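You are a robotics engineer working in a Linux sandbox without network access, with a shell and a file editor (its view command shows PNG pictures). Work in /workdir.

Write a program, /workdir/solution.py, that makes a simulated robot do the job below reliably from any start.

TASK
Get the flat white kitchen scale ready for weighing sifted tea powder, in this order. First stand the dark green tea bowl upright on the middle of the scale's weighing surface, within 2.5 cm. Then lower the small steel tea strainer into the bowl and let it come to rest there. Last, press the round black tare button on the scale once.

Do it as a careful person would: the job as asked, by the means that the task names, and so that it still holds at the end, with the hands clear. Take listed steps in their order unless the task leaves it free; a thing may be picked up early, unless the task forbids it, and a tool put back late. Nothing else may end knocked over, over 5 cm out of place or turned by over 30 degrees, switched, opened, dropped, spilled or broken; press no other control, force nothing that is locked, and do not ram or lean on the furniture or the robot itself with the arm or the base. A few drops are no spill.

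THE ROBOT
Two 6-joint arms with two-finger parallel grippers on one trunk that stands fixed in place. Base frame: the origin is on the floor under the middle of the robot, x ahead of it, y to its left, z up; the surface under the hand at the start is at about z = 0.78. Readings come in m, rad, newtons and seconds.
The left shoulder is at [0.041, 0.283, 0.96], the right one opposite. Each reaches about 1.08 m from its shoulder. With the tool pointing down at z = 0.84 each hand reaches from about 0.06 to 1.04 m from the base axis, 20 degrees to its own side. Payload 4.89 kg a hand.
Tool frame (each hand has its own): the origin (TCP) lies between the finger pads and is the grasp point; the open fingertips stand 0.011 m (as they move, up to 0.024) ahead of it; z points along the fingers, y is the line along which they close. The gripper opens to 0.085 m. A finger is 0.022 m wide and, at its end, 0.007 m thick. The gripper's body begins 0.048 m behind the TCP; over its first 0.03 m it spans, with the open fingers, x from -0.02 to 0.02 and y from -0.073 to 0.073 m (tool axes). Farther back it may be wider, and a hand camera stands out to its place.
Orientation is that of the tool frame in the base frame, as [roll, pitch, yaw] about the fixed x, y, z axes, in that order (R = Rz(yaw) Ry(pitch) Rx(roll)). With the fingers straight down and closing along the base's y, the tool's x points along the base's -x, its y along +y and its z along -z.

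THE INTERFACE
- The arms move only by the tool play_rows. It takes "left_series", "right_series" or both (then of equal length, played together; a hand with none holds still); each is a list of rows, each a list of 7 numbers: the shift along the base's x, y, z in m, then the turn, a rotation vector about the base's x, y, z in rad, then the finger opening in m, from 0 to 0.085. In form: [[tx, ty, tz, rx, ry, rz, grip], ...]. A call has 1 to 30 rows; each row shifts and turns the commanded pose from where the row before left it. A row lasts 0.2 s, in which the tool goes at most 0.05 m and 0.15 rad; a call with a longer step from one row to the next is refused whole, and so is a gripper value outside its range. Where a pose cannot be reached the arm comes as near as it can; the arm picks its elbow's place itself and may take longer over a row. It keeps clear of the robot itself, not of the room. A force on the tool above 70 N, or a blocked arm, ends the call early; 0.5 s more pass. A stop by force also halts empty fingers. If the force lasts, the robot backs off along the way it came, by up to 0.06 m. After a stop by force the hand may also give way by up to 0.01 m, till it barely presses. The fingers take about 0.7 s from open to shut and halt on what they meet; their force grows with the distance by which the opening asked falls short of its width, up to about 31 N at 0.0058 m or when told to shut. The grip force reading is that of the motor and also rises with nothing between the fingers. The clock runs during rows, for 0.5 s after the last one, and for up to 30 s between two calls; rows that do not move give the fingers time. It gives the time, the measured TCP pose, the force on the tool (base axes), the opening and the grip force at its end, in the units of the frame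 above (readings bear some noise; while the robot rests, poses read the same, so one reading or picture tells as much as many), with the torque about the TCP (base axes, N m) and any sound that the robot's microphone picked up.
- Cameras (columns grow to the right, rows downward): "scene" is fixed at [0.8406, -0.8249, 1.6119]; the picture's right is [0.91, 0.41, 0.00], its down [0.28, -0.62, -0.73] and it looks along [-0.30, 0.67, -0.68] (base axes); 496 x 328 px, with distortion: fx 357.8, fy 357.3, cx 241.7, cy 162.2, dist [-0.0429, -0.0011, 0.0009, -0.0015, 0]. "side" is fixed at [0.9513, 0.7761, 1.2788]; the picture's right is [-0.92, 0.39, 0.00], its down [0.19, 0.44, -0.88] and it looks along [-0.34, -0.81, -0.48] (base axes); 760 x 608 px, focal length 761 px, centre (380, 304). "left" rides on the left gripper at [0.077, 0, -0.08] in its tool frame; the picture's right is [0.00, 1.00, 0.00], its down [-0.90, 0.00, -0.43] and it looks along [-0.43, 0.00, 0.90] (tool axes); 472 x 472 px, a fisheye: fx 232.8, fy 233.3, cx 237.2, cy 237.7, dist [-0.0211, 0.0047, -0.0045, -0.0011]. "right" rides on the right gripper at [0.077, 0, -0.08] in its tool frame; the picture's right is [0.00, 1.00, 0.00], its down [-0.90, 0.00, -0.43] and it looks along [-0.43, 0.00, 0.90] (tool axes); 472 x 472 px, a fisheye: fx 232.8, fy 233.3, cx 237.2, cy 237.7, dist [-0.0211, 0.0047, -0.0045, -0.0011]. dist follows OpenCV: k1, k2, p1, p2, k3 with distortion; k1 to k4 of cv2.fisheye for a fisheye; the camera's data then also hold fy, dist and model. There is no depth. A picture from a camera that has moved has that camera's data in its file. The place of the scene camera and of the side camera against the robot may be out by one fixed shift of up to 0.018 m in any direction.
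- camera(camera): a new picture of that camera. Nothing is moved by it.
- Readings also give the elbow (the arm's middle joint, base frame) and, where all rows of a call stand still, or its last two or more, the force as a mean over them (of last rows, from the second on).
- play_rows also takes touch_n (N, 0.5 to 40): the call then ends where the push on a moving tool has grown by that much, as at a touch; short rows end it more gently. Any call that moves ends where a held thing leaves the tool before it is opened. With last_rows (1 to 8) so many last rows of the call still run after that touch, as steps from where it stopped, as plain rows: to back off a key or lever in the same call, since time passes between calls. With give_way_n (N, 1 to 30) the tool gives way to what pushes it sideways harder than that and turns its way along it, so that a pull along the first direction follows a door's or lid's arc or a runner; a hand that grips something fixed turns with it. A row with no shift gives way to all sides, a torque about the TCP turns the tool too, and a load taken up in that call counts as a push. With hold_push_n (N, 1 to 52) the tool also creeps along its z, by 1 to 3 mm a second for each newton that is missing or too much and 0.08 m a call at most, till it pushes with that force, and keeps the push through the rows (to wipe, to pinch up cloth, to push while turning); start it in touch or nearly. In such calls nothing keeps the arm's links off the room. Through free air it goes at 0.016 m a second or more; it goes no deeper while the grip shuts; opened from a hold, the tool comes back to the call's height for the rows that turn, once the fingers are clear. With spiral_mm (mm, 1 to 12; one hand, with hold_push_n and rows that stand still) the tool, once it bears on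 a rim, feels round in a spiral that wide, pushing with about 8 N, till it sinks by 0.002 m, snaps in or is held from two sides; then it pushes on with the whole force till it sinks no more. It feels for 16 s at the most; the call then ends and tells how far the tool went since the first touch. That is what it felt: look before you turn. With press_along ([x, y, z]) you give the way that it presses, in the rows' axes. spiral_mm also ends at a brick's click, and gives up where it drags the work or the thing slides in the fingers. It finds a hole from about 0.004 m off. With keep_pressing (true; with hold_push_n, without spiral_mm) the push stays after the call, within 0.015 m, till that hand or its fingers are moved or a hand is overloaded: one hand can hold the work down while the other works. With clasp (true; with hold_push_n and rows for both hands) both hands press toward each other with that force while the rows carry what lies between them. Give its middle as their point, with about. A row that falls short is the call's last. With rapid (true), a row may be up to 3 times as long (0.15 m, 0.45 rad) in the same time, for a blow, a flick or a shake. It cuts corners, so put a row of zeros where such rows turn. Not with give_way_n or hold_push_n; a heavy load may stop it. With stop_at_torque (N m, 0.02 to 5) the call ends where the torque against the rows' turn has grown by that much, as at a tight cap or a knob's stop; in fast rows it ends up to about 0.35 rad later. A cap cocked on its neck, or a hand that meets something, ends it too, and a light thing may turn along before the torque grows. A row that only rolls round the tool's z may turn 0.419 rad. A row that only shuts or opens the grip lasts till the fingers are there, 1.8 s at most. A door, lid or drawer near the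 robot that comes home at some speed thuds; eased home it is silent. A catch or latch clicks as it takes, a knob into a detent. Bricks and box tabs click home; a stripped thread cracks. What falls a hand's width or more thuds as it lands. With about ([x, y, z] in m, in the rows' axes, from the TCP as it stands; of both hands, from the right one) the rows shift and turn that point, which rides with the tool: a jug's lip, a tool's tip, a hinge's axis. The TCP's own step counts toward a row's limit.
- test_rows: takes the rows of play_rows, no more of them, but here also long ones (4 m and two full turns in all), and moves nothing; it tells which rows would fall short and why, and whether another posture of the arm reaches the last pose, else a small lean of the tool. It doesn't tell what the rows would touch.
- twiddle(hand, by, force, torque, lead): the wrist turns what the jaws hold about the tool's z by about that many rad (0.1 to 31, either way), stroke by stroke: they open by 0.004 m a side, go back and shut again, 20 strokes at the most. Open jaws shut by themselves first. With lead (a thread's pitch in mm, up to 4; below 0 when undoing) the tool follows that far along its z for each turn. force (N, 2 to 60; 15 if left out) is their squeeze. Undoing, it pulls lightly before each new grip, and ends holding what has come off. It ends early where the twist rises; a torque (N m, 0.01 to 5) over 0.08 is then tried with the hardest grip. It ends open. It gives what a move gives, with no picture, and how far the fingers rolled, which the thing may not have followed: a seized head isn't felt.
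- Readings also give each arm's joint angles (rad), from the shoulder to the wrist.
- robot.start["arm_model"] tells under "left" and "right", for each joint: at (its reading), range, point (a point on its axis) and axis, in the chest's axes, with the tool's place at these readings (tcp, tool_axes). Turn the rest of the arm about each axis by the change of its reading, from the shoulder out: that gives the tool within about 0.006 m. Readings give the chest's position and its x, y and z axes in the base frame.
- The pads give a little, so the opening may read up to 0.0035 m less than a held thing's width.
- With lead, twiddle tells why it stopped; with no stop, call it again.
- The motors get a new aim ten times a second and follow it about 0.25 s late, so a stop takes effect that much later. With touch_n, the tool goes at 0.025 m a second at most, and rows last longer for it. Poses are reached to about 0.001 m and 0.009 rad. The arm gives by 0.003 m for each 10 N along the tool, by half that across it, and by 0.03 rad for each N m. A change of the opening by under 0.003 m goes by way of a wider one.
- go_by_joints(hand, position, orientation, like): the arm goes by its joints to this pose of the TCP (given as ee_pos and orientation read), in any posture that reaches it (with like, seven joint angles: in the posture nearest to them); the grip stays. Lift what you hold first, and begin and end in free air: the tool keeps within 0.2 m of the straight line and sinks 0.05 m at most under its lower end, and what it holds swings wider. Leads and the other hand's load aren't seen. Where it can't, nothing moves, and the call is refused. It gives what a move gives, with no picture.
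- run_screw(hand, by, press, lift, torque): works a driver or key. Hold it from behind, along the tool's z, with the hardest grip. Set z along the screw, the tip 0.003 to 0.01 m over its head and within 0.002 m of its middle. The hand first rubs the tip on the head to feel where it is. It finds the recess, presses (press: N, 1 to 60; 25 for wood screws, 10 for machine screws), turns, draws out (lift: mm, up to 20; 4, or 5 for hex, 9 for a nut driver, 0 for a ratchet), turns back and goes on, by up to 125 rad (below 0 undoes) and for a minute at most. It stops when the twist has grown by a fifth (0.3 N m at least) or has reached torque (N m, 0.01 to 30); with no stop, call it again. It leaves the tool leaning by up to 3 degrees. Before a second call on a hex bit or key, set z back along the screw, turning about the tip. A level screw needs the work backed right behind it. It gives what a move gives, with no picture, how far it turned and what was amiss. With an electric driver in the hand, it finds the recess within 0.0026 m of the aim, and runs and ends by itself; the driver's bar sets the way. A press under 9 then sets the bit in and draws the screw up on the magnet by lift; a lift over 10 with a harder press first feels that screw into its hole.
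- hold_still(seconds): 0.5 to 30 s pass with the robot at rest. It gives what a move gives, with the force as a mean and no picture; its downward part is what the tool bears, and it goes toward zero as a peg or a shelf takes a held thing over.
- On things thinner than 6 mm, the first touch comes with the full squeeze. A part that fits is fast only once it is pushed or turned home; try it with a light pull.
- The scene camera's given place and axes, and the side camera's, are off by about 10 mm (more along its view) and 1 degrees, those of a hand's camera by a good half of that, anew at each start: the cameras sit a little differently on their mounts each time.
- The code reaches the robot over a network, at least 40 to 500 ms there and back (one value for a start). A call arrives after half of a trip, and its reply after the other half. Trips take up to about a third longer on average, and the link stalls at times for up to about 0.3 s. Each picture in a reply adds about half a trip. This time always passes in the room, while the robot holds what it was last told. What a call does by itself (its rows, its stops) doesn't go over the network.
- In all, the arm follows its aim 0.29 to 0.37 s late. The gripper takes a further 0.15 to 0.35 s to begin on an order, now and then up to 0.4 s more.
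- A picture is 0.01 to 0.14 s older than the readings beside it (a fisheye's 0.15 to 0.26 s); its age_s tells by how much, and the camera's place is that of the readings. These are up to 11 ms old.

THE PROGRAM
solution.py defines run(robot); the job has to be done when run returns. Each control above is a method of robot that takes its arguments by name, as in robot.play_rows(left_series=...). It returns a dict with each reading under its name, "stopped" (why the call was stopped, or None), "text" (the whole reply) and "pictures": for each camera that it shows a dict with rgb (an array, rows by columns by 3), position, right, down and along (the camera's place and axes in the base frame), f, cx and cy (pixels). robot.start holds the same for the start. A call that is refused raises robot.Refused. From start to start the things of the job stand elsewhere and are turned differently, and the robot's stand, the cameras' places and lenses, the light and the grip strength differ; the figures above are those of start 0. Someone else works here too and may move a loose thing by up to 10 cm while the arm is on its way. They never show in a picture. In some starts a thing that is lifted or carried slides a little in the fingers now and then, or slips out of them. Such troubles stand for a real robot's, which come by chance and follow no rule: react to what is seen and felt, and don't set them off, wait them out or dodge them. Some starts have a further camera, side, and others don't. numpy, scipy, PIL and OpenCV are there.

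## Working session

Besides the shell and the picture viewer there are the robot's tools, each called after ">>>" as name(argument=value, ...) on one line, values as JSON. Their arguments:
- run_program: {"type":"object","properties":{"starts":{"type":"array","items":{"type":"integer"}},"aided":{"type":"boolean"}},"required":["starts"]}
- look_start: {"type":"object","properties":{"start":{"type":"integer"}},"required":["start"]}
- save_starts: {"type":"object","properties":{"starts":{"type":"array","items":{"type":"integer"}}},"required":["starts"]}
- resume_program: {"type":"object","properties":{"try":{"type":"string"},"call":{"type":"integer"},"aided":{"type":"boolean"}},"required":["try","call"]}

Start 0 reads:
t: 0.0
left_ee_pos: [0.5147, 0.2221, 1.1494]
left_orientation: [3.142, 0.0, 3.141]
left_contact_force: [0.2, -0.8, 0.5]
left_torque: [0.0, -0.01, 0.01]
left_width: 0.0851
left_finger_force: 0.1
left_joint angles: [0.136, -0.035, 0.0, 1.588, 1.553, 1.571, 0.136]
left_elbow: [0.0457, 0.4129, 1.3835]
right_ee_pos: [0.5341, -0.1697, 1.0777]
right_orientation: [3.141, 0.0, -3.141]
right_contact_force: [0.0, 1.1, 0.6]
right_torque: [0.02, 0.01, 0.01]
right_width: 0.0852
right_finger_force: 0.1
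right_joint angles: [0.234, 0.077, 0.0, 1.658, 1.735, 1.571, 0.234]
right_elbow: [0.0923, -0.4055, 1.3847]
chest position: [0.0, -0.0001, 0.9602]
chest axes: [[1.0, 0.0, 0.0], [0.0, 1.0, 0.0], [0.0, 0.0, 1.0]]
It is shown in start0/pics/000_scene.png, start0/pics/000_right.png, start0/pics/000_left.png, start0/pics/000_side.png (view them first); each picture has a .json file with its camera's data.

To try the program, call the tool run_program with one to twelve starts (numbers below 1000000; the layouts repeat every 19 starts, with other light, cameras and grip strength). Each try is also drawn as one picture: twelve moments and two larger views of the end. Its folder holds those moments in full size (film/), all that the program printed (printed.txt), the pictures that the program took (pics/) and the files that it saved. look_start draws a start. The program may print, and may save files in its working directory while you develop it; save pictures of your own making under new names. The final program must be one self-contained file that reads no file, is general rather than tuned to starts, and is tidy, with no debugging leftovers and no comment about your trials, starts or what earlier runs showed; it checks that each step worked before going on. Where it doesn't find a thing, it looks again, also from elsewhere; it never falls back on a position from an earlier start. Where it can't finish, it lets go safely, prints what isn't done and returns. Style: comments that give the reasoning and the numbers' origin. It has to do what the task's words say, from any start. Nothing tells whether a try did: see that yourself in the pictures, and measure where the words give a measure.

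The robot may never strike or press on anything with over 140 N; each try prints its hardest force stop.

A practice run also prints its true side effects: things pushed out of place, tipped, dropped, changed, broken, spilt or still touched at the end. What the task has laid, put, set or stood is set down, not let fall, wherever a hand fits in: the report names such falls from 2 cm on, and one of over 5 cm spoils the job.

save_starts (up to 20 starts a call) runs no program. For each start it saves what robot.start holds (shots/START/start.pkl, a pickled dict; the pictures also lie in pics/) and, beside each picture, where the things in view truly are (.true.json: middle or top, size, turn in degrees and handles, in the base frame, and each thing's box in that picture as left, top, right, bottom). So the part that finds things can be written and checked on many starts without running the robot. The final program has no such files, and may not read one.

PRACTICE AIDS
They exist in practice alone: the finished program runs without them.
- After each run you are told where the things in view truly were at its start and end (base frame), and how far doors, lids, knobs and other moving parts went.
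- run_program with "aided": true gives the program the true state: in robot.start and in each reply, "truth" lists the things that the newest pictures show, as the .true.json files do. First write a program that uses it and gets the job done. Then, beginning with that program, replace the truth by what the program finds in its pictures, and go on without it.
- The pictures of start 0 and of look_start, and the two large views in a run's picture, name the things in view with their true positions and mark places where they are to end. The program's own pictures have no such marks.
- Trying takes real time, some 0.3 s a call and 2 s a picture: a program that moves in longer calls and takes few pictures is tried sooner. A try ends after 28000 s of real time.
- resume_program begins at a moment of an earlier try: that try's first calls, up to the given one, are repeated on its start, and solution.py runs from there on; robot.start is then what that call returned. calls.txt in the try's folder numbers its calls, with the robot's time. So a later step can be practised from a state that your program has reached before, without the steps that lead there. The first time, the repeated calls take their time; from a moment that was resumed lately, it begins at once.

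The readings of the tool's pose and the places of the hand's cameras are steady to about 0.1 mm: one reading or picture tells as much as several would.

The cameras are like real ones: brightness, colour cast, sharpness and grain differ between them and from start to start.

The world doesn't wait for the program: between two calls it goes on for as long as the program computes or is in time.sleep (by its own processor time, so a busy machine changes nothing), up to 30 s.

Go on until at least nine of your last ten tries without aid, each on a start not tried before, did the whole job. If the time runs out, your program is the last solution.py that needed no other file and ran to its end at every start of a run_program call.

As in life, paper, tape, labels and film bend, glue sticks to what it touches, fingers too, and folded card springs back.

```bash
cd /workdir; ls -laR . | head -50; cat start0/pics/*.json; nproc; free -g; python3 -c "import cv2, scipy, numpy; print(cv2.__version__, scipy.__version__, numpy.__version__)"; pip list 2>/dev/null
```

```text
.:
total 16
drwxr-xr-x  4 agent agent 4096 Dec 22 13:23 .
drwxr-xr-x 22 root  root  4096 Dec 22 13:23 ..
drwxr-xr-x  2 agent agent 4096 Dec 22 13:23 pics
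drwxr-xr-x  3 agent agent 4096 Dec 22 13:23 start0

./pics:
total 8
drwxr-xr-x 2 agent agent 4096 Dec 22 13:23 .
drwxr-xr-x 4 agent agent 4096 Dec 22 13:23 ..

./start0:
total 12
drwxr-xr-x 3 agent agent 4096 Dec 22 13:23 .
drwxr-xr-x 4 agent agent 4096 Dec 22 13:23 ..
drwxr-xr-x 2 agent agent 4096 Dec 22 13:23 pics

./start0/pics:
total 1500
drwxr-xr-x 2 agent agent   4096 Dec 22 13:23 .
drwxr-xr-x 3 agent agent   4096 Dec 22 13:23 ..
-rw-r--r-- 1 agent agent    267 Jan  1  1970 000_left.json
-rw-r--r-- 1 agent agent 304813 Jan  1  1970 000_left.png
-rw-r--r-- 1 agent agent    275 Jan  1  1970 000_right.json
-rw-r--r-- 1 agent agent 295162 Jan  1  1970 000_right.png
-rw-r--r-- 1 agent agent    277 Jan  1  1970 000_scene.json
-rw-r--r-- 1 agent agent 236543 Jan  1  1970 000_scene.png
-rw-r--r-- 1 agent agent    198 Jan  1  1970 000_side.json
-rw-r--r-- 1 agent agent 666240 Jan  1  1970 000_side.png
{"position": [0.4377, 0.2223, 1.2289], "right": [0.0, 1.0, 0.001], "down": [0.903, -0.0005, 0.4296], "along": [0.4296, 0.0009, -0.903], "f": 232.8, "cx": 237.2, "cy": 237.7, "fy": 233.3, "dist": [-0.0211, 0.0047, -0.0045, -0.0011], "model": "fisheye", "age_s": 0.189}{"position": [0.4578, -0.1685, 1.1575], "right": [-0.0001, 1.0, 0.0009], "down": [0.9029, -0.0003, 0.4298], "along": [0.4298, 0.0009, -0.9029], "f": 232.8, "cx": 237.2, "cy": 237.7, "fy": 233.3, "dist": [-0.0211, 0.0047, -0.0045, -0.0011], "model": "fisheye", "age_s": 0.176}{"position": [0.8406, -0.8249, 1.6119], "right": [0.9123, 0.4095, 0.0], "down": [0.278, -0.6194, -0.7342], "along": [-0.3006, 0.6699, -0.6789], "f": 357.8, "cx": 241.7, "cy": 162.2, "fy": 357.3, "dist": [-0.0429, -0.0011, 0.0009, -0.0015, 0], "model": "radial", "age_s": 0.058}{"position": [0.9513, 0.7761, 1.2788], "right": [-0.9216, 0.3882, 0.0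], "down": [0.1857, 0.4408, -0.8782], "along": [-0.3409, -0.8093, -0.4783], "f": 761.0, "cx": 380.0, "cy": 304.0, "age_s": 0.064}2
               total        used        free      shared  buff/cache   available
Mem:               3           0           3           0           0           3
Swap:              0           0           0
4.12.0 1.16.1 2.3.5
```

View /workdir/start0/pics/000_scene.png

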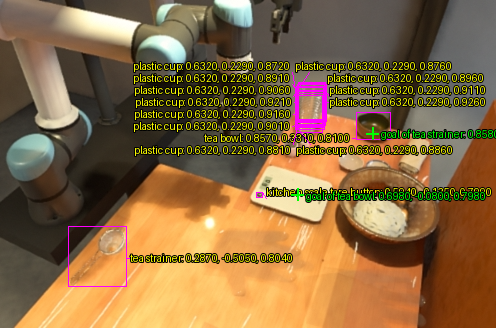

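View /workdir/start0/pics/000_right.png

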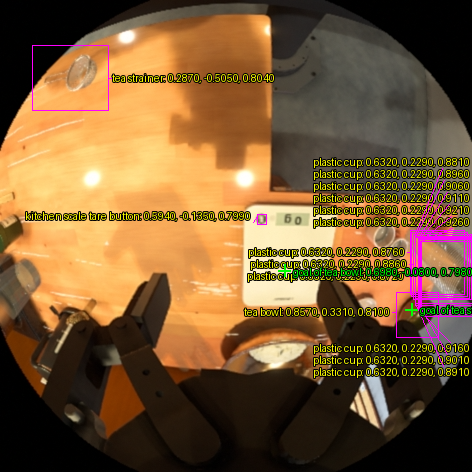

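View /workdir/start0/pics/000_left.png

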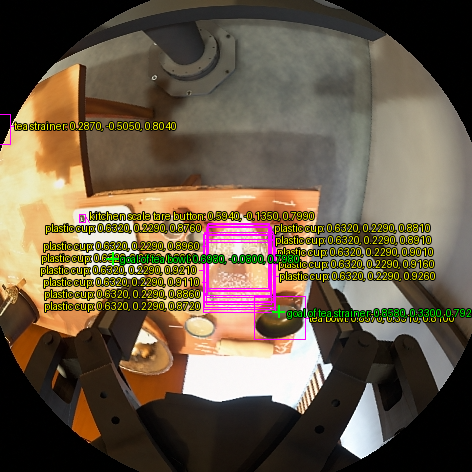

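View /workdir/start0/pics/000_side.png

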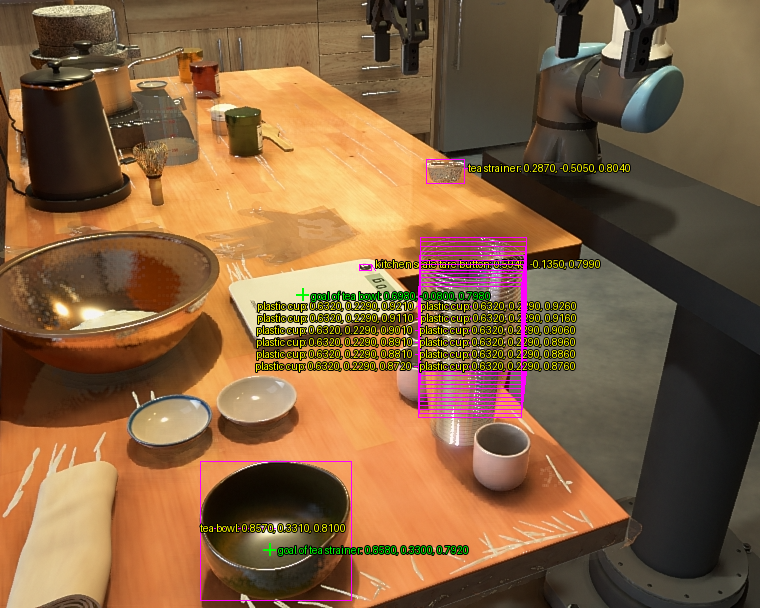

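>>> save_starts(starts=[0,1,2,3,4,5,6,7,8,9,10,11,12,13,14,15,16,17,18])

```text
shots/0: start.pkl, pics/000_scene.true.json, pics/000_right.true.json, pics/000_left.true.json, pics/000_side.true.json
shots/1: start.pkl, pics/000_scene.true.json, pics/000_right.true.json, pics/000_left.true.json, pics/000_side.true.json
shots/2: start.pkl, pics/000_scene.true.json, pics/000_right.true.json, pics/000_left.true.json, pics/000_side.true.json
shots/3: start.pkl, pics/000_scene.true.json, pics/000_right.true.json, pics/000_left.true.json, pics/000_side.true.json
shots/4: start.pkl, pics/000_scene.true.json, pics/000_right.true.json, pics/000_left.true.json, pics/000_side.true.json
shots/5: start.pkl, pics/000_scene.true.json, pics/000_right.true.json, pics/000_left.true.json, pics/000_side.true.json
shots/6: start.pkl, pics/000_scene.true.json, pics/000_right.true.json, pics/000_left.true.json, pics/000_side.true.json
shots/7: start.pkl, pics/000_scene.true.json, pics/000_right.true.json, pics/000_left.true.json, pics/000_side.true.json
shots/8: start.pkl, pics/000_scene.true.json, pics/000_right.true.json, pics/000_left.true.json, pics/000_side.true.json
shots/9: start.pkl, pics/000_scene.true.json, pics/000_right.true.json, pics/000_left.true.json, pics/000_side.true.json
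shots/10: start.pkl, pics/000_scene.true.json, pics/000_right.true.json, pics/000_left.true.json, pics/000_side.true.json
shots/11: start.pkl, pics/000_scene.true.json, pics/000_right.true.json, pics/000_left.true.json, pics/000_side.true.json
shots/12: start.pkl, pics/000_scene.true.json, pics/000_right.true.json, pics/000_left.true.json, pics/000_side.true.json
shots/13: start.pkl, pics/000_scene.true.json, pics/000_right.true.json, pics/000_left.true.json, pics/000_side.true.json
shots/14: start.pkl, pics/000_scene.true.json, pics/000_right.true.json, pics/000_left.true.json, pics/000_side.true.json
shots/15: start.pkl, pics/000_scene.true.json, pics/000_right.true.json, pics/000_left.true.json, pics/000_side.true.json
shots/16: start.pkl, pics/000_scene.true.json, pics/000_right.true.json, pics/000_left.true.json, pics/000_side.true.json
shots/17: start.pkl, pics/000_scene.true.json, pics/000_right.true.json, pics/000_left.true.json, pics/000_side.true.json
shots/18: start.pkl, pics/000_scene.true.json, pics/000_right.true.json, pics/000_left.true.json, pics/000_side.true.json
```

```bash
cd /workdir; mkdir -p dev; cat > dev/summ.py <<'E'
import pickle,json,glob,sys
import numpy as np
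for i in map(int,sys.argv[1:]):
    s=pickle.load(open(f'shots/{i}/start.pkl','rb'))
    T={}
    seen={}
    for f in glob.glob(f'shots/{i}/pics/*.true.json'):
        c=f.split('_')[-1].split('.')[0]
        for t in json.load(open(f))['things']:
            T[t['name']]=t; seen.setdefault(t['name'],set()).add(c[:2])
    print(i,list(s['pictures']),'L',s['left_ee_pos'],'R',s['right_ee_pos'],'scene',s['pictures']['scene']['position'], s['pictures'].get('side',{}).get('position'))
    for n,t in sorted(T.items()):
        print('    ',n,{k:v for k,v in t.items() if k not in('name','box','moves','axis','now','shut_open')},sorted(seen[n]))
E
python3 dev/summ.py $(seq 0 18)
```

```text
0 ['scene', 'right', 'left', 'side'] L [0.5147, 0.2221, 1.1494] R [0.5341, -0.1697, 1.0777] scene [ 0.8406 -0.8249  1.6119] [0.9513 0.7761 1.2788]
     kitchen scale pan {'top': [0.698, -0.08, 0.798], 'size': [0.146, 0.14], 'yaw': -90.0} ['le', 'ri', 'sc', 'si']
     kitchen scale tare button {'centre': [0.594, -0.135, 0.799], 'handles': [[0.594, -0.135, 0.801]]} ['le', 'ri', 'sc', 'si']
     plastic cup {'centre': [0.632, 0.229, 0.872], 'size': [0.098, 0.098, 0.105], 'yaw': -90.0, 'tilt': 0, 'foot_top_z': [0.819, 0.924]} ['le', 'ri', 'sc', 'si']
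     tea bowl {'centre': [0.857, 0.331, 0.81], 'size': [0.12, 0.124, 0.059], 'yaw': -13.0, 'tilt': 0, 'foot_top_z': [0.78, 0.839]} ['le', 'ri', 'sc', 'si']
     tea strainer {'centre': [0.287, -0.505, 0.804], 'size': [0.184, 0.065, 0.047], 'yaw': 76.0, 'tilt': 0, 'foot_top_z': [0.78, 0.827], 'handles': [[0.277, -0.544, 0.794]]} ['le', 'ri', 'sc', 'si']
1 ['scene', 'right', 'left', 'side'] L [0.462, 0.3175, 1.156] R [0.5935, -0.138, 1.0928] scene [1.0977 0.639  1.5282] [0.2695 0.7919 1.2767]
     kitchen scale {'centre': [0.73, -0.03, 0.789], 'size': [0.17, 0.22, 0.018], 'yaw': -90.0, 'tilt': 0, 'foot_top_z': [0.78, 0.798]} ['le', 'ri', 'sc', 'si']
     kitchen scale pan {'top': [0.748, -0.03, 0.798], 'size': [0.146, 0.14], 'yaw': -90.0} ['le', 'ri', 'sc', 'si']
     kitchen scale tare button {'centre': [0.644, -0.085, 0.799], 'handles': [[0.644, -0.085, 0.801]]} ['le', 'ri', 'sc', 'si']
     plastic cup {'centre': [0.682, 0.279, 0.886], 'size': [0.098, 0.098, 0.105], 'yaw': -90.0, 'tilt': 0, 'foot_top_z': [0.834, 0.939]} ['le', 'ri', 'sc', 'si']
     plastic glove {'centre': [0.716, -0.291, 0.78], 'corners': [[0.862, -0.246, 0.78], [0.588, -0.24, 0.78], [0.604, -0.385, 0.78], [0.748, -0.42, 0.781]], 'top_z': 0.781, 'own_corners': [[0.588, -0.24, 0.78], [0.604, -0.385, 0.78], [0.748, -0.42, 0.781], [0.862, -0.246, 0.78]], 'lies_open': 1.0} ['le', 'ri', 'sc', 'si']
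     tea bowl {'centre': [0.9, 0.389, 0.81], 'size': [0.12, 0.124, 0.059], 'yaw': 102.0, 'tilt': 0, 'foot_top_z': [0.78, 0.839]} ['le', 'ri', 'sc', 'si']
     tea strainer {'centre': [0.49, -0.37, 0.804], 'size': [0.184, 0.065, 0.047], 'yaw': -145.0, 'tilt': 0, 'foot_top_z': [0.78, 0.827], 'handles': [[0.523, -0.347, 0.794]]} ['le', 'ri', 'sc', 'si']
2 ['scene', 'right', 'left', 'side'] L [0.4439, 0.3992, 1.1553] R [0.4727, -0.0373, 1.1292] scene [ 1.1513 -0.4069  1.5424] [0.0307 0.6928 1.3483]
     kitchen scale pan {'top': [0.748, 0.02, 0.798], 'size': [0.146, 0.14], 'yaw': -90.0} ['le', 'ri', 'sc', 'si']
     kitchen scale tare button {'centre': [0.644, -0.035, 0.799], 'handles': [[0.644, -0.035, 0.801]]} ['le', 'ri', 'sc', 'si']
     plastic cup {'centre': [0.682, 0.329, 0.872], 'size': [0.098, 0.098, 0.105], 'yaw': -90.0, 'tilt': 0, 'foot_top_z': [0.819, 0.924]} ['le', 'ri', 'sc', 'si']
     tea bowl {'centre': [0.926, 0.455, 0.81], 'size': [0.12, 0.124, 0.059], 'yaw': -178.0, 'tilt': 0, 'foot_top_z': [0.78, 0.839]} ['le', 'ri', 'sc', 'si']
     tea strainer {'centre': [0.378, -0.185, 0.804], 'size': [0.184, 0.065, 0.047], 'yaw': 102.0, 'tilt': 0, 'foot_top_z': [0.78, 0.827], 'handles': [[0.387, -0.224, 0.794]]} ['le', 'ri', 'sc', 'si']
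3 ['scene', 'right', 'left', 'side'] L [0.5637, 0.265, 1.0919] R [0.5331, -0.1735, 1.152] scene [ 1.4164 -0.4582  1.7905] [0.1958 0.7801 1.1421]
     kitchen scale pan {'top': [0.698, -0.08, 0.798], 'size': [0.146, 0.14], 'yaw': -90.0} ['le', 'ri', 'sc', 'si']
     kitchen scale tare button {'centre': [0.594, -0.135, 0.799], 'handles': [[0.594, -0.135, 0.801]]} ['le', 'ri', 'sc', 'si']
     plastic cup {'centre': [0.632, 0.229, 0.872], 'size': [0.098, 0.098, 0.105], 'yaw': -90.0, 'tilt': 0, 'foot_top_z': [0.819, 0.924]} ['le', 'ri', 'sc', 'si']
     tea bowl {'centre': [0.813, 0.313, 0.81], 'size': [0.12, 0.124, 0.059], 'yaw': 122.0, 'tilt': 0, 'foot_top_z': [0.78, 0.839]} ['le', 'ri', 'sc', 'si']
     tea strainer {'centre': [0.343, -0.317, 0.804], 'size': [0.184, 0.065, 0.047], 'yaw': -112.0, 'tilt': 0, 'foot_top_z': [0.78, 0.827], 'handles': [[0.358, -0.28, 0.794]]} ['le', 'ri', 'sc', 'si']
4 ['scene', 'right', 'left', 'side'] L [0.5008, 0.2516, 1.1298] R [0.5965, -0.1745, 1.0854] scene [ 1.2543 -0.1768  1.5247] [ 0.9095 -0.8079  1.2791]
     kitchen scale pan {'top': [0.698, -0.08, 0.798], 'size': [0.146, 0.14], 'yaw': -90.0} ['le', 'ri', 'sc', 'si']
     kitchen scale tare button {'centre': [0.594, -0.135, 0.799], 'handles': [[0.594, -0.135, 0.801]]} ['le', 'ri', 'sc', 'si']
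     plastic cup {'centre': [0.632, 0.229, 0.872], 'size': [0.098, 0.098, 0.105], 'yaw': -90.0, 'tilt': 0, 'foot_top_z': [0.819, 0.924]} ['le', 'ri', 'sc', 'si']
     tea bowl {'centre': [0.769, 0.346, 0.81], 'size': [0.12, 0.124, 0.059], 'yaw': -166.0, 'tilt': 0, 'foot_top_z': [0.78, 0.839]} ['le', 'ri', 'sc', 'si']
     tea strainer {'centre': [0.276, -0.368, 0.804], 'size': [0.184, 0.065, 0.047], 'yaw': -61.0, 'tilt': 0, 'foot_top_z': [0.78, 0.827], 'handles': [[0.256, -0.333, 0.794]]} ['le', 'ri', 'sc', 'si']
5 ['scene', 'right', 'left', 'side'] L [0.5011, 0.359, 1.0709] R [0.5446, -0.1326, 1.1177] scene [ 0.8943 -0.5282  1.7032] [ 0.8413 -0.8946  1.1509]
     kitchen scale pan {'top': [0.698, -0.03, 0.798], 'size': [0.146, 0.14], 'yaw': -90.0} ['le', 'ri', 'sc', 'si']
     kitchen scale tare button {'centre': [0.594, -0.085, 0.799], 'handles': [[0.594, -0.085, 0.801]]} ['le', 'ri', 'sc', 'si']
     plastic cup {'centre': [0.632, 0.279, 0.872], 'size': [0.098, 0.098, 0.105], 'yaw': -90.0, 'tilt': 0, 'foot_top_z': [0.819, 0.924]} ['le', 'ri', 'sc', 'si']
     tea bowl {'centre': [0.821, 0.384, 0.81], 'size': [0.12, 0.124, 0.059], 'yaw': 57.0, 'tilt': 0, 'foot_top_z': [0.78, 0.839]} ['le', 'ri', 'sc', 'si']
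     tea strainer {'centre': [0.475, -0.387, 0.804], 'size': [0.184, 0.065, 0.047], 'yaw': 106.0, 'tilt': 0, 'foot_top_z': [0.78, 0.827], 'handles': [[0.486, -0.426, 0.794]]} ['le', 'ri', 'sc', 'si']
6 ['scene', 'right', 'left', 'side'] L [0.4747, 0.2981, 1.1366] R [0.5489, -0.1128, 1.0858] scene [ 0.8294 -0.5641  1.5525] [0.0647 0.7832 1.2577]
     kitchen scale pan {'top': [0.698, -0.03, 0.798], 'size': [0.146, 0.14], 'yaw': -90.0} ['le', 'ri', 'sc', 'si']
     kitchen scale tare button {'centre': [0.594, -0.085, 0.799], 'handles': [[0.594, -0.085, 0.801]]} ['le', 'ri', 'sc', 'si']
     plastic cup {'centre': [0.632, 0.279, 0.872], 'size': [0.098, 0.098, 0.105], 'yaw': -90.0, 'tilt': 0, 'foot_top_z': [0.819, 0.924]} ['le', 'ri', 'sc', 'si']
     tea bowl {'centre': [0.839, 0.378, 0.81], 'size': [0.12, 0.124, 0.059], 'yaw': -47.0, 'tilt': 0, 'foot_top_z': [0.78, 0.839]} ['le', 'ri', 'sc', 'si']
     tea strainer {'centre': [0.384, -0.201, 0.804], 'size': [0.184, 0.065, 0.047], 'yaw': -167.0, 'tilt': 0, 'foot_top_z': [0.78, 0.827], 'handles': [[0.423, -0.192, 0.794]]} ['le', 'ri', 'sc', 'si']
7 ['scene', 'right', 'left', 'side'] L [0.4876, 0.2765, 1.1453] R [0.5524, -0.0956, 1.0522] scene [1.1048 0.3136 1.7718] [0.0617 0.7042 1.369 ]
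     kitchen scale {'centre': [0.68, 0.02, 0.789], 'size': [0.17, 0.22, 0.018], 'yaw': -90.0, 'tilt': 0, 'foot_top_z': [0.78, 0.798]} ['le', 'ri', 'sc', 'si']
     kitchen scale pan {'top': [0.698, 0.02, 0.798], 'size': [0.146, 0.14], 'yaw': -90.0} ['le', 'ri', 'sc', 'si']
     kitchen scale tare button {'centre': [0.594, -0.035, 0.799], 'handles': [[0.594, -0.035, 0.801]]} ['le', 'ri', 'sc', 'si']
     plastic cup {'centre': [0.632, 0.329, 0.881], 'size': [0.098, 0.098, 0.105], 'yaw': -90.0, 'tilt': 0, 'foot_top_z': [0.829, 0.934]} ['le', 'ri', 'sc', 'si']
     plastic glove {'centre': [0.659, -0.232, 0.782], 'corners': [[0.768, -0.173, 0.79], [0.552, -0.172, 0.78], [0.54, -0.315, 0.78], [0.676, -0.355, 0.796]], 'top_z': 0.797, 'own_corners': [[0.552, -0.172, 0.78], [0.54, -0.315, 0.78], [0.676, -0.355, 0.796], [0.764, -0.167, 0.79]], 'lies_open': 1.0} ['le', 'ri', 'sc', 'si']
     tea bowl {'centre': [0.872, 0.401, 0.81], 'size': [0.12, 0.124, 0.059], 'yaw': -149.0, 'tilt': 0, 'foot_top_z': [0.78, 0.839]} ['le', 'ri', 'sc', 'si']
     tea strainer {'centre': [0.384, -0.401, 0.804], 'size': [0.184, 0.065, 0.047], 'yaw': -136.0, 'tilt': 0, 'foot_top_z': [0.78, 0.827], 'handles': [[0.413, -0.373, 0.794]]} ['le', 'ri', 'sc', 'si']
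8 ['scene', 'right', 'left', 'side'] L [0.6427, 0.3359, 1.085] R [0.5388, -0.1547, 1.0593] scene [0.8418 0.5885 1.6613] [0.318  0.8803 1.1816]
     kitchen scale pan {'top': [0.748, -0.03, 0.798], 'size': [0.146, 0.14], 'yaw': -90.0} ['le', 'ri', 'sc', 'si']
     kitchen scale tare button {'centre': [0.644, -0.085, 0.799], 'handles': [[0.644, -0.085, 0.801]]} ['le', 'ri', 'sc', 'si']
     plastic cup {'centre': [0.682, 0.279, 0.872], 'size': [0.098, 0.098, 0.105], 'yaw': -90.0, 'tilt': 0, 'foot_top_z': [0.819, 0.924]} ['le', 'ri', 'sc', 'si']
     tea bowl {'centre': [0.829, 0.348, 0.81], 'size': [0.12, 0.124, 0.059], 'yaw': 136.0, 'tilt': 0, 'foot_top_z': [0.78, 0.839]} ['le', 'ri', 'sc', 'si']
     tea strainer {'centre': [0.352, -0.298, 0.804], 'size': [0.184, 0.065, 0.047], 'yaw': -135.0, 'tilt': 0, 'foot_top_z': [0.78, 0.827], 'handles': [[0.38, -0.269, 0.794]]} ['le', 'ri', 'sc', 'si']
9 ['scene', 'right', 'left', 'side'] L [0.5772, 0.4003, 1.1327] R [0.5349, -0.1683, 1.0786] scene [1.3856 0.0804 1.4839] [1.0229 0.7639 1.2126]
     kitchen scale pan {'top': [0.698, -0.03, 0.798], 'size': [0.146, 0.14], 'yaw': -90.0} ['le', 'ri', 'sc', 'si']
     kitchen scale tare button {'centre': [0.594, -0.085, 0.799], 'handles': [[0.594, -0.085, 0.801]]} ['le', 'ri', 'sc', 'si']
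     plastic cup {'centre': [0.632, 0.279, 0.872], 'size': [0.098, 0.098, 0.105], 'yaw': -90.0, 'tilt': 0, 'foot_top_z': [0.819, 0.924]} ['le', 'ri', 'sc', 'si']
     tea bowl {'centre': [0.81, 0.348, 0.81], 'size': [0.12, 0.124, 0.059], 'yaw': -136.0, 'tilt': 0, 'foot_top_z': [0.78, 0.839]} ['le', 'ri', 'sc', 'si']
     tea strainer {'centre': [0.354, -0.451, 0.804], 'size': [0.184, 0.065, 0.047], 'yaw': -129.0, 'tilt': 0, 'foot_top_z': [0.78, 0.827], 'handles': [[0.379, -0.42, 0.794]]} ['le', 'ri', 'sc', 'si']
10 ['scene', 'right', 'left', 'side'] L [0.4713, 0.36, 1.0556] R [0.559, -0.0393, 1.0825] scene [1.0498 0.5647 1.6874] [ 1.0327 -0.5816  1.3143]
     kitchen scale pan {'top': [0.698, 0.02, 0.798], 'size': [0.146, 0.14], 'yaw': -90.0} ['le', 'ri', 'sc', 'si']
     kitchen scale tare button {'centre': [0.594, -0.035, 0.799], 'handles': [[0.594, -0.035, 0.801]]} ['le', 'ri', 'sc', 'si']
     plastic cup {'centre': [0.632, 0.329, 0.872], 'size': [0.098, 0.098, 0.105], 'yaw': -90.0, 'tilt': 0, 'foot_top_z': [0.819, 0.924]} ['le', 'ri', 'sc', 'si']
     tea bowl {'centre': [0.888, 0.442, 0.81], 'size': [0.12, 0.124, 0.059], 'yaw': 1.0, 'tilt': 0, 'foot_top_z': [0.78, 0.839]} ['le', 'ri', 'sc', 'si']
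     tea strainer {'centre': [0.317, -0.124, 0.804], 'size': [0.184, 0.065, 0.047], 'yaw': 170.0, 'tilt': 0, 'foot_top_z': [0.78, 0.827], 'handles': [[0.357, -0.131, 0.794]]} ['le', 'ri', 'sc', 'si']
11 ['scene', 'right', 'left', 'side'] L [0.628, 0.3247, 1.107] R [0.5484, -0.115, 1.1276] scene [1.175  0.3325 1.7008] [ 1.2051 -1.0075  1.5251]
     kitchen scale pan {'top': [0.698, -0.03, 0.798], 'size': [0.146, 0.14], 'yaw': -90.0} ['le', 'ri', 'sc', 'si']
     kitchen scale tare button {'centre': [0.594, -0.085, 0.799], 'handles': [[0.594, -0.085, 0.801]]} ['le', 'ri', 'sc', 'si']
     plastic cup {'centre': [0.632, 0.279, 0.872], 'size': [0.098, 0.098, 0.105], 'yaw': -90.0, 'tilt': 0, 'foot_top_z': [0.819, 0.924]} ['le', 'ri', 'sc', 'si']
     tea bowl {'centre': [0.865, 0.402, 0.81], 'size': [0.12, 0.124, 0.059], 'yaw': 90.0, 'tilt': 0, 'foot_top_z': [0.78, 0.839]} ['le', 'ri', 'sc', 'si']
     tea strainer {'centre': [0.297, -0.356, 0.803], 'size': [0.184, 0.065, 0.047], 'yaw': -2.0, 'tilt': 3, 'foot_top_z': [0.775, 0.831], 'handles': [[0.257, -0.354, 0.792]]} ['le', 'ri', 'sc', 'si']
12 ['scene', 'right', 'left', 'side'] L [0.5724, 0.2903, 1.0802] R [0.5962, -0.139, 1.0848] scene [ 1.0152 -0.3224  1.6887] [ 1.0672 -0.6649  1.1947]
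     kitchen scale pan {'top': [0.698, -0.03, 0.798], 'size': [0.146, 0.14], 'yaw': -90.0} ['le', 'ri', 'sc', 'si']
     kitchen scale tare button {'centre': [0.594, -0.085, 0.799], 'handles': [[0.594, -0.085, 0.801]]} ['le', 'ri', 'sc', 'si']
     plastic cup {'centre': [0.632, 0.279, 0.872], 'size': [0.098, 0.098, 0.105], 'yaw': -90.0, 'tilt': 0, 'foot_top_z': [0.819, 0.924]} ['le', 'ri', 'sc', 'si']
     tea bowl {'centre': [0.868, 0.341, 0.81], 'size': [0.12, 0.124, 0.059], 'yaw': -153.0, 'tilt': 0, 'foot_top_z': [0.78, 0.839]} ['le', 'ri', 'sc', 'si']
     tea strainer {'centre': [0.308, -0.195, 0.804], 'size': [0.184, 0.065, 0.047], 'yaw': -177.0, 'tilt': 0, 'foot_top_z': [0.78, 0.827], 'handles': [[0.348, -0.193, 0.794]]} ['le', 'ri', 'sc', 'si']
13 ['scene', 'right', 'left', 'side'] L [0.574, 0.2781, 1.0582] R [0.5384, -0.1551, 1.1032] scene [ 1.0366 -0.7345  1.5284] [0.0904 0.6188 1.3515]
     kitchen scale pan {'top': [0.698, -0.08, 0.798], 'size': [0.146, 0.14], 'yaw': -90.0} ['le', 'ri', 'sc', 'si']
     kitchen scale tare button {'centre': [0.594, -0.135, 0.799], 'handles': [[0.594, -0.135, 0.801]]} ['le', 'ri', 'sc', 'si']
     plastic cup {'centre': [0.632, 0.229, 0.872], 'size': [0.098, 0.098, 0.105], 'yaw': -90.0, 'tilt': 0, 'foot_top_z': [0.819, 0.924]} ['le', 'ri', 'sc', 'si']
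     tea bowl {'centre': [0.876, 0.269, 0.81], 'size': [0.12, 0.124, 0.059], 'yaw': 79.0, 'tilt': 0, 'foot_top_z': [0.78, 0.839]} ['le', 'ri', 'sc', 'si']
     tea strainer {'centre': [0.291, -0.449, 0.804], 'size': [0.184, 0.065, 0.047], 'yaw': -111.0, 'tilt': 0, 'foot_top_z': [0.78, 0.827], 'handles': [[0.305, -0.412, 0.794]]} ['le', 'ri', 'sc', 'si']
14 ['scene', 'right', 'left', 'side'] L [0.546, 0.2968, 1.0686] R [0.5383, -0.1564, 1.0628] scene [0.8371 0.585  1.5766] [0.0929 0.64   1.2304]
     kitchen scale pan {'top': [0.698, -0.13, 0.798], 'size': [0.146, 0.14], 'yaw': -90.0} ['le', 'ri', 'sc', 'si']
     kitchen scale tare button {'centre': [0.594, -0.185, 0.799], 'handles': [[0.594, -0.185, 0.801]]} ['le', 'ri', 'sc', 'si']
     plastic cup {'centre': [0.632, 0.179, 0.872], 'size': [0.098, 0.098, 0.105], 'yaw': -90.0, 'tilt': 0, 'foot_top_z': [0.819, 0.924]} ['le', 'ri', 'sc', 'si']
     tea bowl {'centre': [0.831, 0.238, 0.81], 'size': [0.12, 0.124, 0.059], 'yaw': -22.0, 'tilt': 0, 'foot_top_z': [0.78, 0.839]} ['le', 'ri', 'sc', 'si']
     tea strainer {'centre': [0.423, -0.227, 0.804], 'size': [0.184, 0.065, 0.047], 'yaw': -176.0, 'tilt': 0, 'foot_top_z': [0.78, 0.827], 'handles': [[0.463, -0.224, 0.794]]} ['le', 'ri', 'sc', 'si']
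15 ['scene', 'right', 'left', 'side'] L [0.5176, 0.2156, 1.1516] R [0.5151, -0.2213, 1.1438] scene [ 1.1715 -0.3053  1.7294] [1.1567 0.6438 1.3689]
     kitchen scale pan {'top': [0.748, -0.03, 0.798], 'size': [0.146, 0.14], 'yaw': -90.0} ['le', 'ri', 'sc', 'si']
     kitchen scale tare button {'centre': [0.644, -0.085, 0.799], 'handles': [[0.644, -0.085, 0.801]]} ['le', 'ri', 'sc', 'si']
     plastic cup {'centre': [0.682, 0.279, 0.872], 'size': [0.098, 0.098, 0.105], 'yaw': -90.0, 'tilt': 0, 'foot_top_z': [0.819, 0.924]} ['le', 'ri', 'sc', 'si']
     tea bowl {'centre': [0.911, 0.324, 0.81], 'size': [0.12, 0.124, 0.059], 'yaw': -96.0, 'tilt': 0, 'foot_top_z': [0.78, 0.839]} ['le', 'ri', 'sc', 'si']
     tea strainer {'centre': [0.372, -0.418, 0.804], 'size': [0.184, 0.065, 0.047], 'yaw': -145.0, 'tilt': 0, 'foot_top_z': [0.78, 0.827], 'handles': [[0.405, -0.395, 0.794]]} ['le', 'ri', 'sc', 'si']
16 ['scene', 'right', 'left', 'side'] L [0.6437, 0.3752, 1.0632] R [0.5307, -0.1799, 1.1296] scene [1.2565 0.33   1.5158] [0.176  0.6972 1.2455]
     kitchen scale pan {'top': [0.698, -0.08, 0.798], 'size': [0.146, 0.14], 'yaw': -90.0} ['le', 'ri', 'sc', 'si']
     kitchen scale tare button {'centre': [0.594, -0.135, 0.799], 'handles': [[0.594, -0.135, 0.801]]} ['le', 'ri', 'sc', 'si']
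     plastic cup {'centre': [0.632, 0.229, 0.872], 'size': [0.098, 0.098, 0.105], 'yaw': -90.0, 'tilt': 0, 'foot_top_z': [0.819, 0.924]} ['le', 'ri', 'sc', 'si']
     tea bowl {'centre': [0.851, 0.303, 0.81], 'size': [0.12, 0.124, 0.059], 'yaw': -67.0, 'tilt': 0, 'foot_top_z': [0.78, 0.839]} ['le', 'ri', 'sc', 'si']
     tea strainer {'centre': [0.422, -0.362, 0.804], 'size': [0.184, 0.065, 0.047], 'yaw': 44.0, 'tilt': 0, 'foot_top_z': [0.78, 0.827], 'handles': [[0.393, -0.39, 0.794]]} ['le', 'ri', 'sc', 'si']
17 ['scene', 'right', 'left', 'side'] L [0.4784, 0.292, 1.0978] R [0.6027, -0.1893, 1.1098] scene [1.0806 0.6286 1.5695] [ 0.8932 -0.8683  1.2926]
     kitchen scale pan {'top': [0.698, -0.03, 0.798], 'size': [0.146, 0.14], 'yaw': -90.0} ['le', 'ri', 'sc', 'si']
     kitchen scale tare button {'centre': [0.594, -0.085, 0.799], 'handles': [[0.594, -0.085, 0.801]]} ['le', 'ri', 'sc', 'si']
     plastic cup {'centre': [0.632, 0.279, 0.872], 'size': [0.098, 0.098, 0.105], 'yaw': -90.0, 'tilt': 0, 'foot_top_z': [0.819, 0.924]} ['le', 'ri', 'sc', 'si']
     tea bowl {'centre': [0.901, 0.372, 0.81], 'size': [0.12, 0.124, 0.059], 'yaw': 178.0, 'tilt': 0, 'foot_top_z': [0.78, 0.839]} ['le', 'ri', 'sc', 'si']
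     tea strainer {'centre': [0.319, -0.361, 0.804], 'size': [0.184, 0.065, 0.047], 'yaw': 169.0, 'tilt': 0, 'foot_top_z': [0.78, 0.827], 'handles': [[0.358, -0.369, 0.794]]} ['le', 'ri', 'sc', 'si']
18 ['scene', 'right', 'left', 'side'] L [0.6046, 0.4864, 1.1555] R [0.5358, -0.164, 1.1147] scene [1.2983 0.1564 1.61  ] [-2.0000e-04 -7.1540e-01  1.1507e+00]
     kitchen scale pan {'top': [0.698, 0.02, 0.798], 'size': [0.146, 0.14], 'yaw': -90.0} ['le', 'ri', 'sc', 'si']
     kitchen scale tare button {'centre': [0.594, -0.035, 0.799], 'handles': [[0.594, -0.035, 0.801]]} ['le', 'ri', 'sc', 'si']
     plastic cup {'centre': [0.632, 0.329, 0.872], 'size': [0.098, 0.098, 0.105], 'yaw': -90.0, 'tilt': 0, 'foot_top_z': [0.819, 0.924]} ['le', 'ri', 'sc', 'si']
     tea bowl {'centre': [0.841, 0.378, 0.81], 'size': [0.12, 0.124, 0.059], 'yaw': 41.0, 'tilt': 0, 'foot_top_z': [0.78, 0.839]} ['le', 'ri', 'sc', 'si']
     tea strainer {'centre': [0.315, -0.309, 0.804], 'size': [0.184, 0.065, 0.047], 'yaw': 29.0, 'tilt': 0, 'foot_top_z': [0.78, 0.827], 'handles': [[0.28, -0.329, 0.794]]} ['le', 'ri', 'sc', 'si']
```

```bash
cd /workdir; cat > dev/mont.py <<'E'
import pickle,sys,cv2,numpy as np
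def mont(ims,cols,size=None):
    if size: ims=[cv2.resize(i,size,interpolation=cv2.INTER_AREA if size[0]<i.shape[1] else cv2.INTER_CUBIC) for i in ims]
    h=max(i.shape[0] for i in ims);w=max(i.shape[1] for i in ims)
    rows=(len(ims)+cols-1)//cols
    M=np.zeros((rows*h,cols*w,3),np.uint8)
    for k,i in enumerate(ims): M[k//cols*h:k//cols*h+i.shape[0],k%cols*w:k%cols*w+i.shape[1]]=i
    return M
if __name__=='__main__':
    for cam,cols,size in(('scene',4,None),('side',4,(500,400))):
        ims=[]
        for i in range(19):
            s=pickle.load(open(f'shots/{i}/start.pkl','rb'))
            im=s['pictures'][cam]['rgb'][:,:,::-1].copy()
            print(i,cam,im.shape)
            cv2.putText(im,str(i),(5,25),0,1,(0,255,0),2); ims.append(im)
        cv2.imwrite(f'dev/m_{cam}.png',mont(ims,cols,size))
E
python3 dev/mont.py | sort -k2 | awk '{print $2,$3,$4}' | uniq -c
```

```text
     19 scene (328, 496,
     19 side (608, 760,
```

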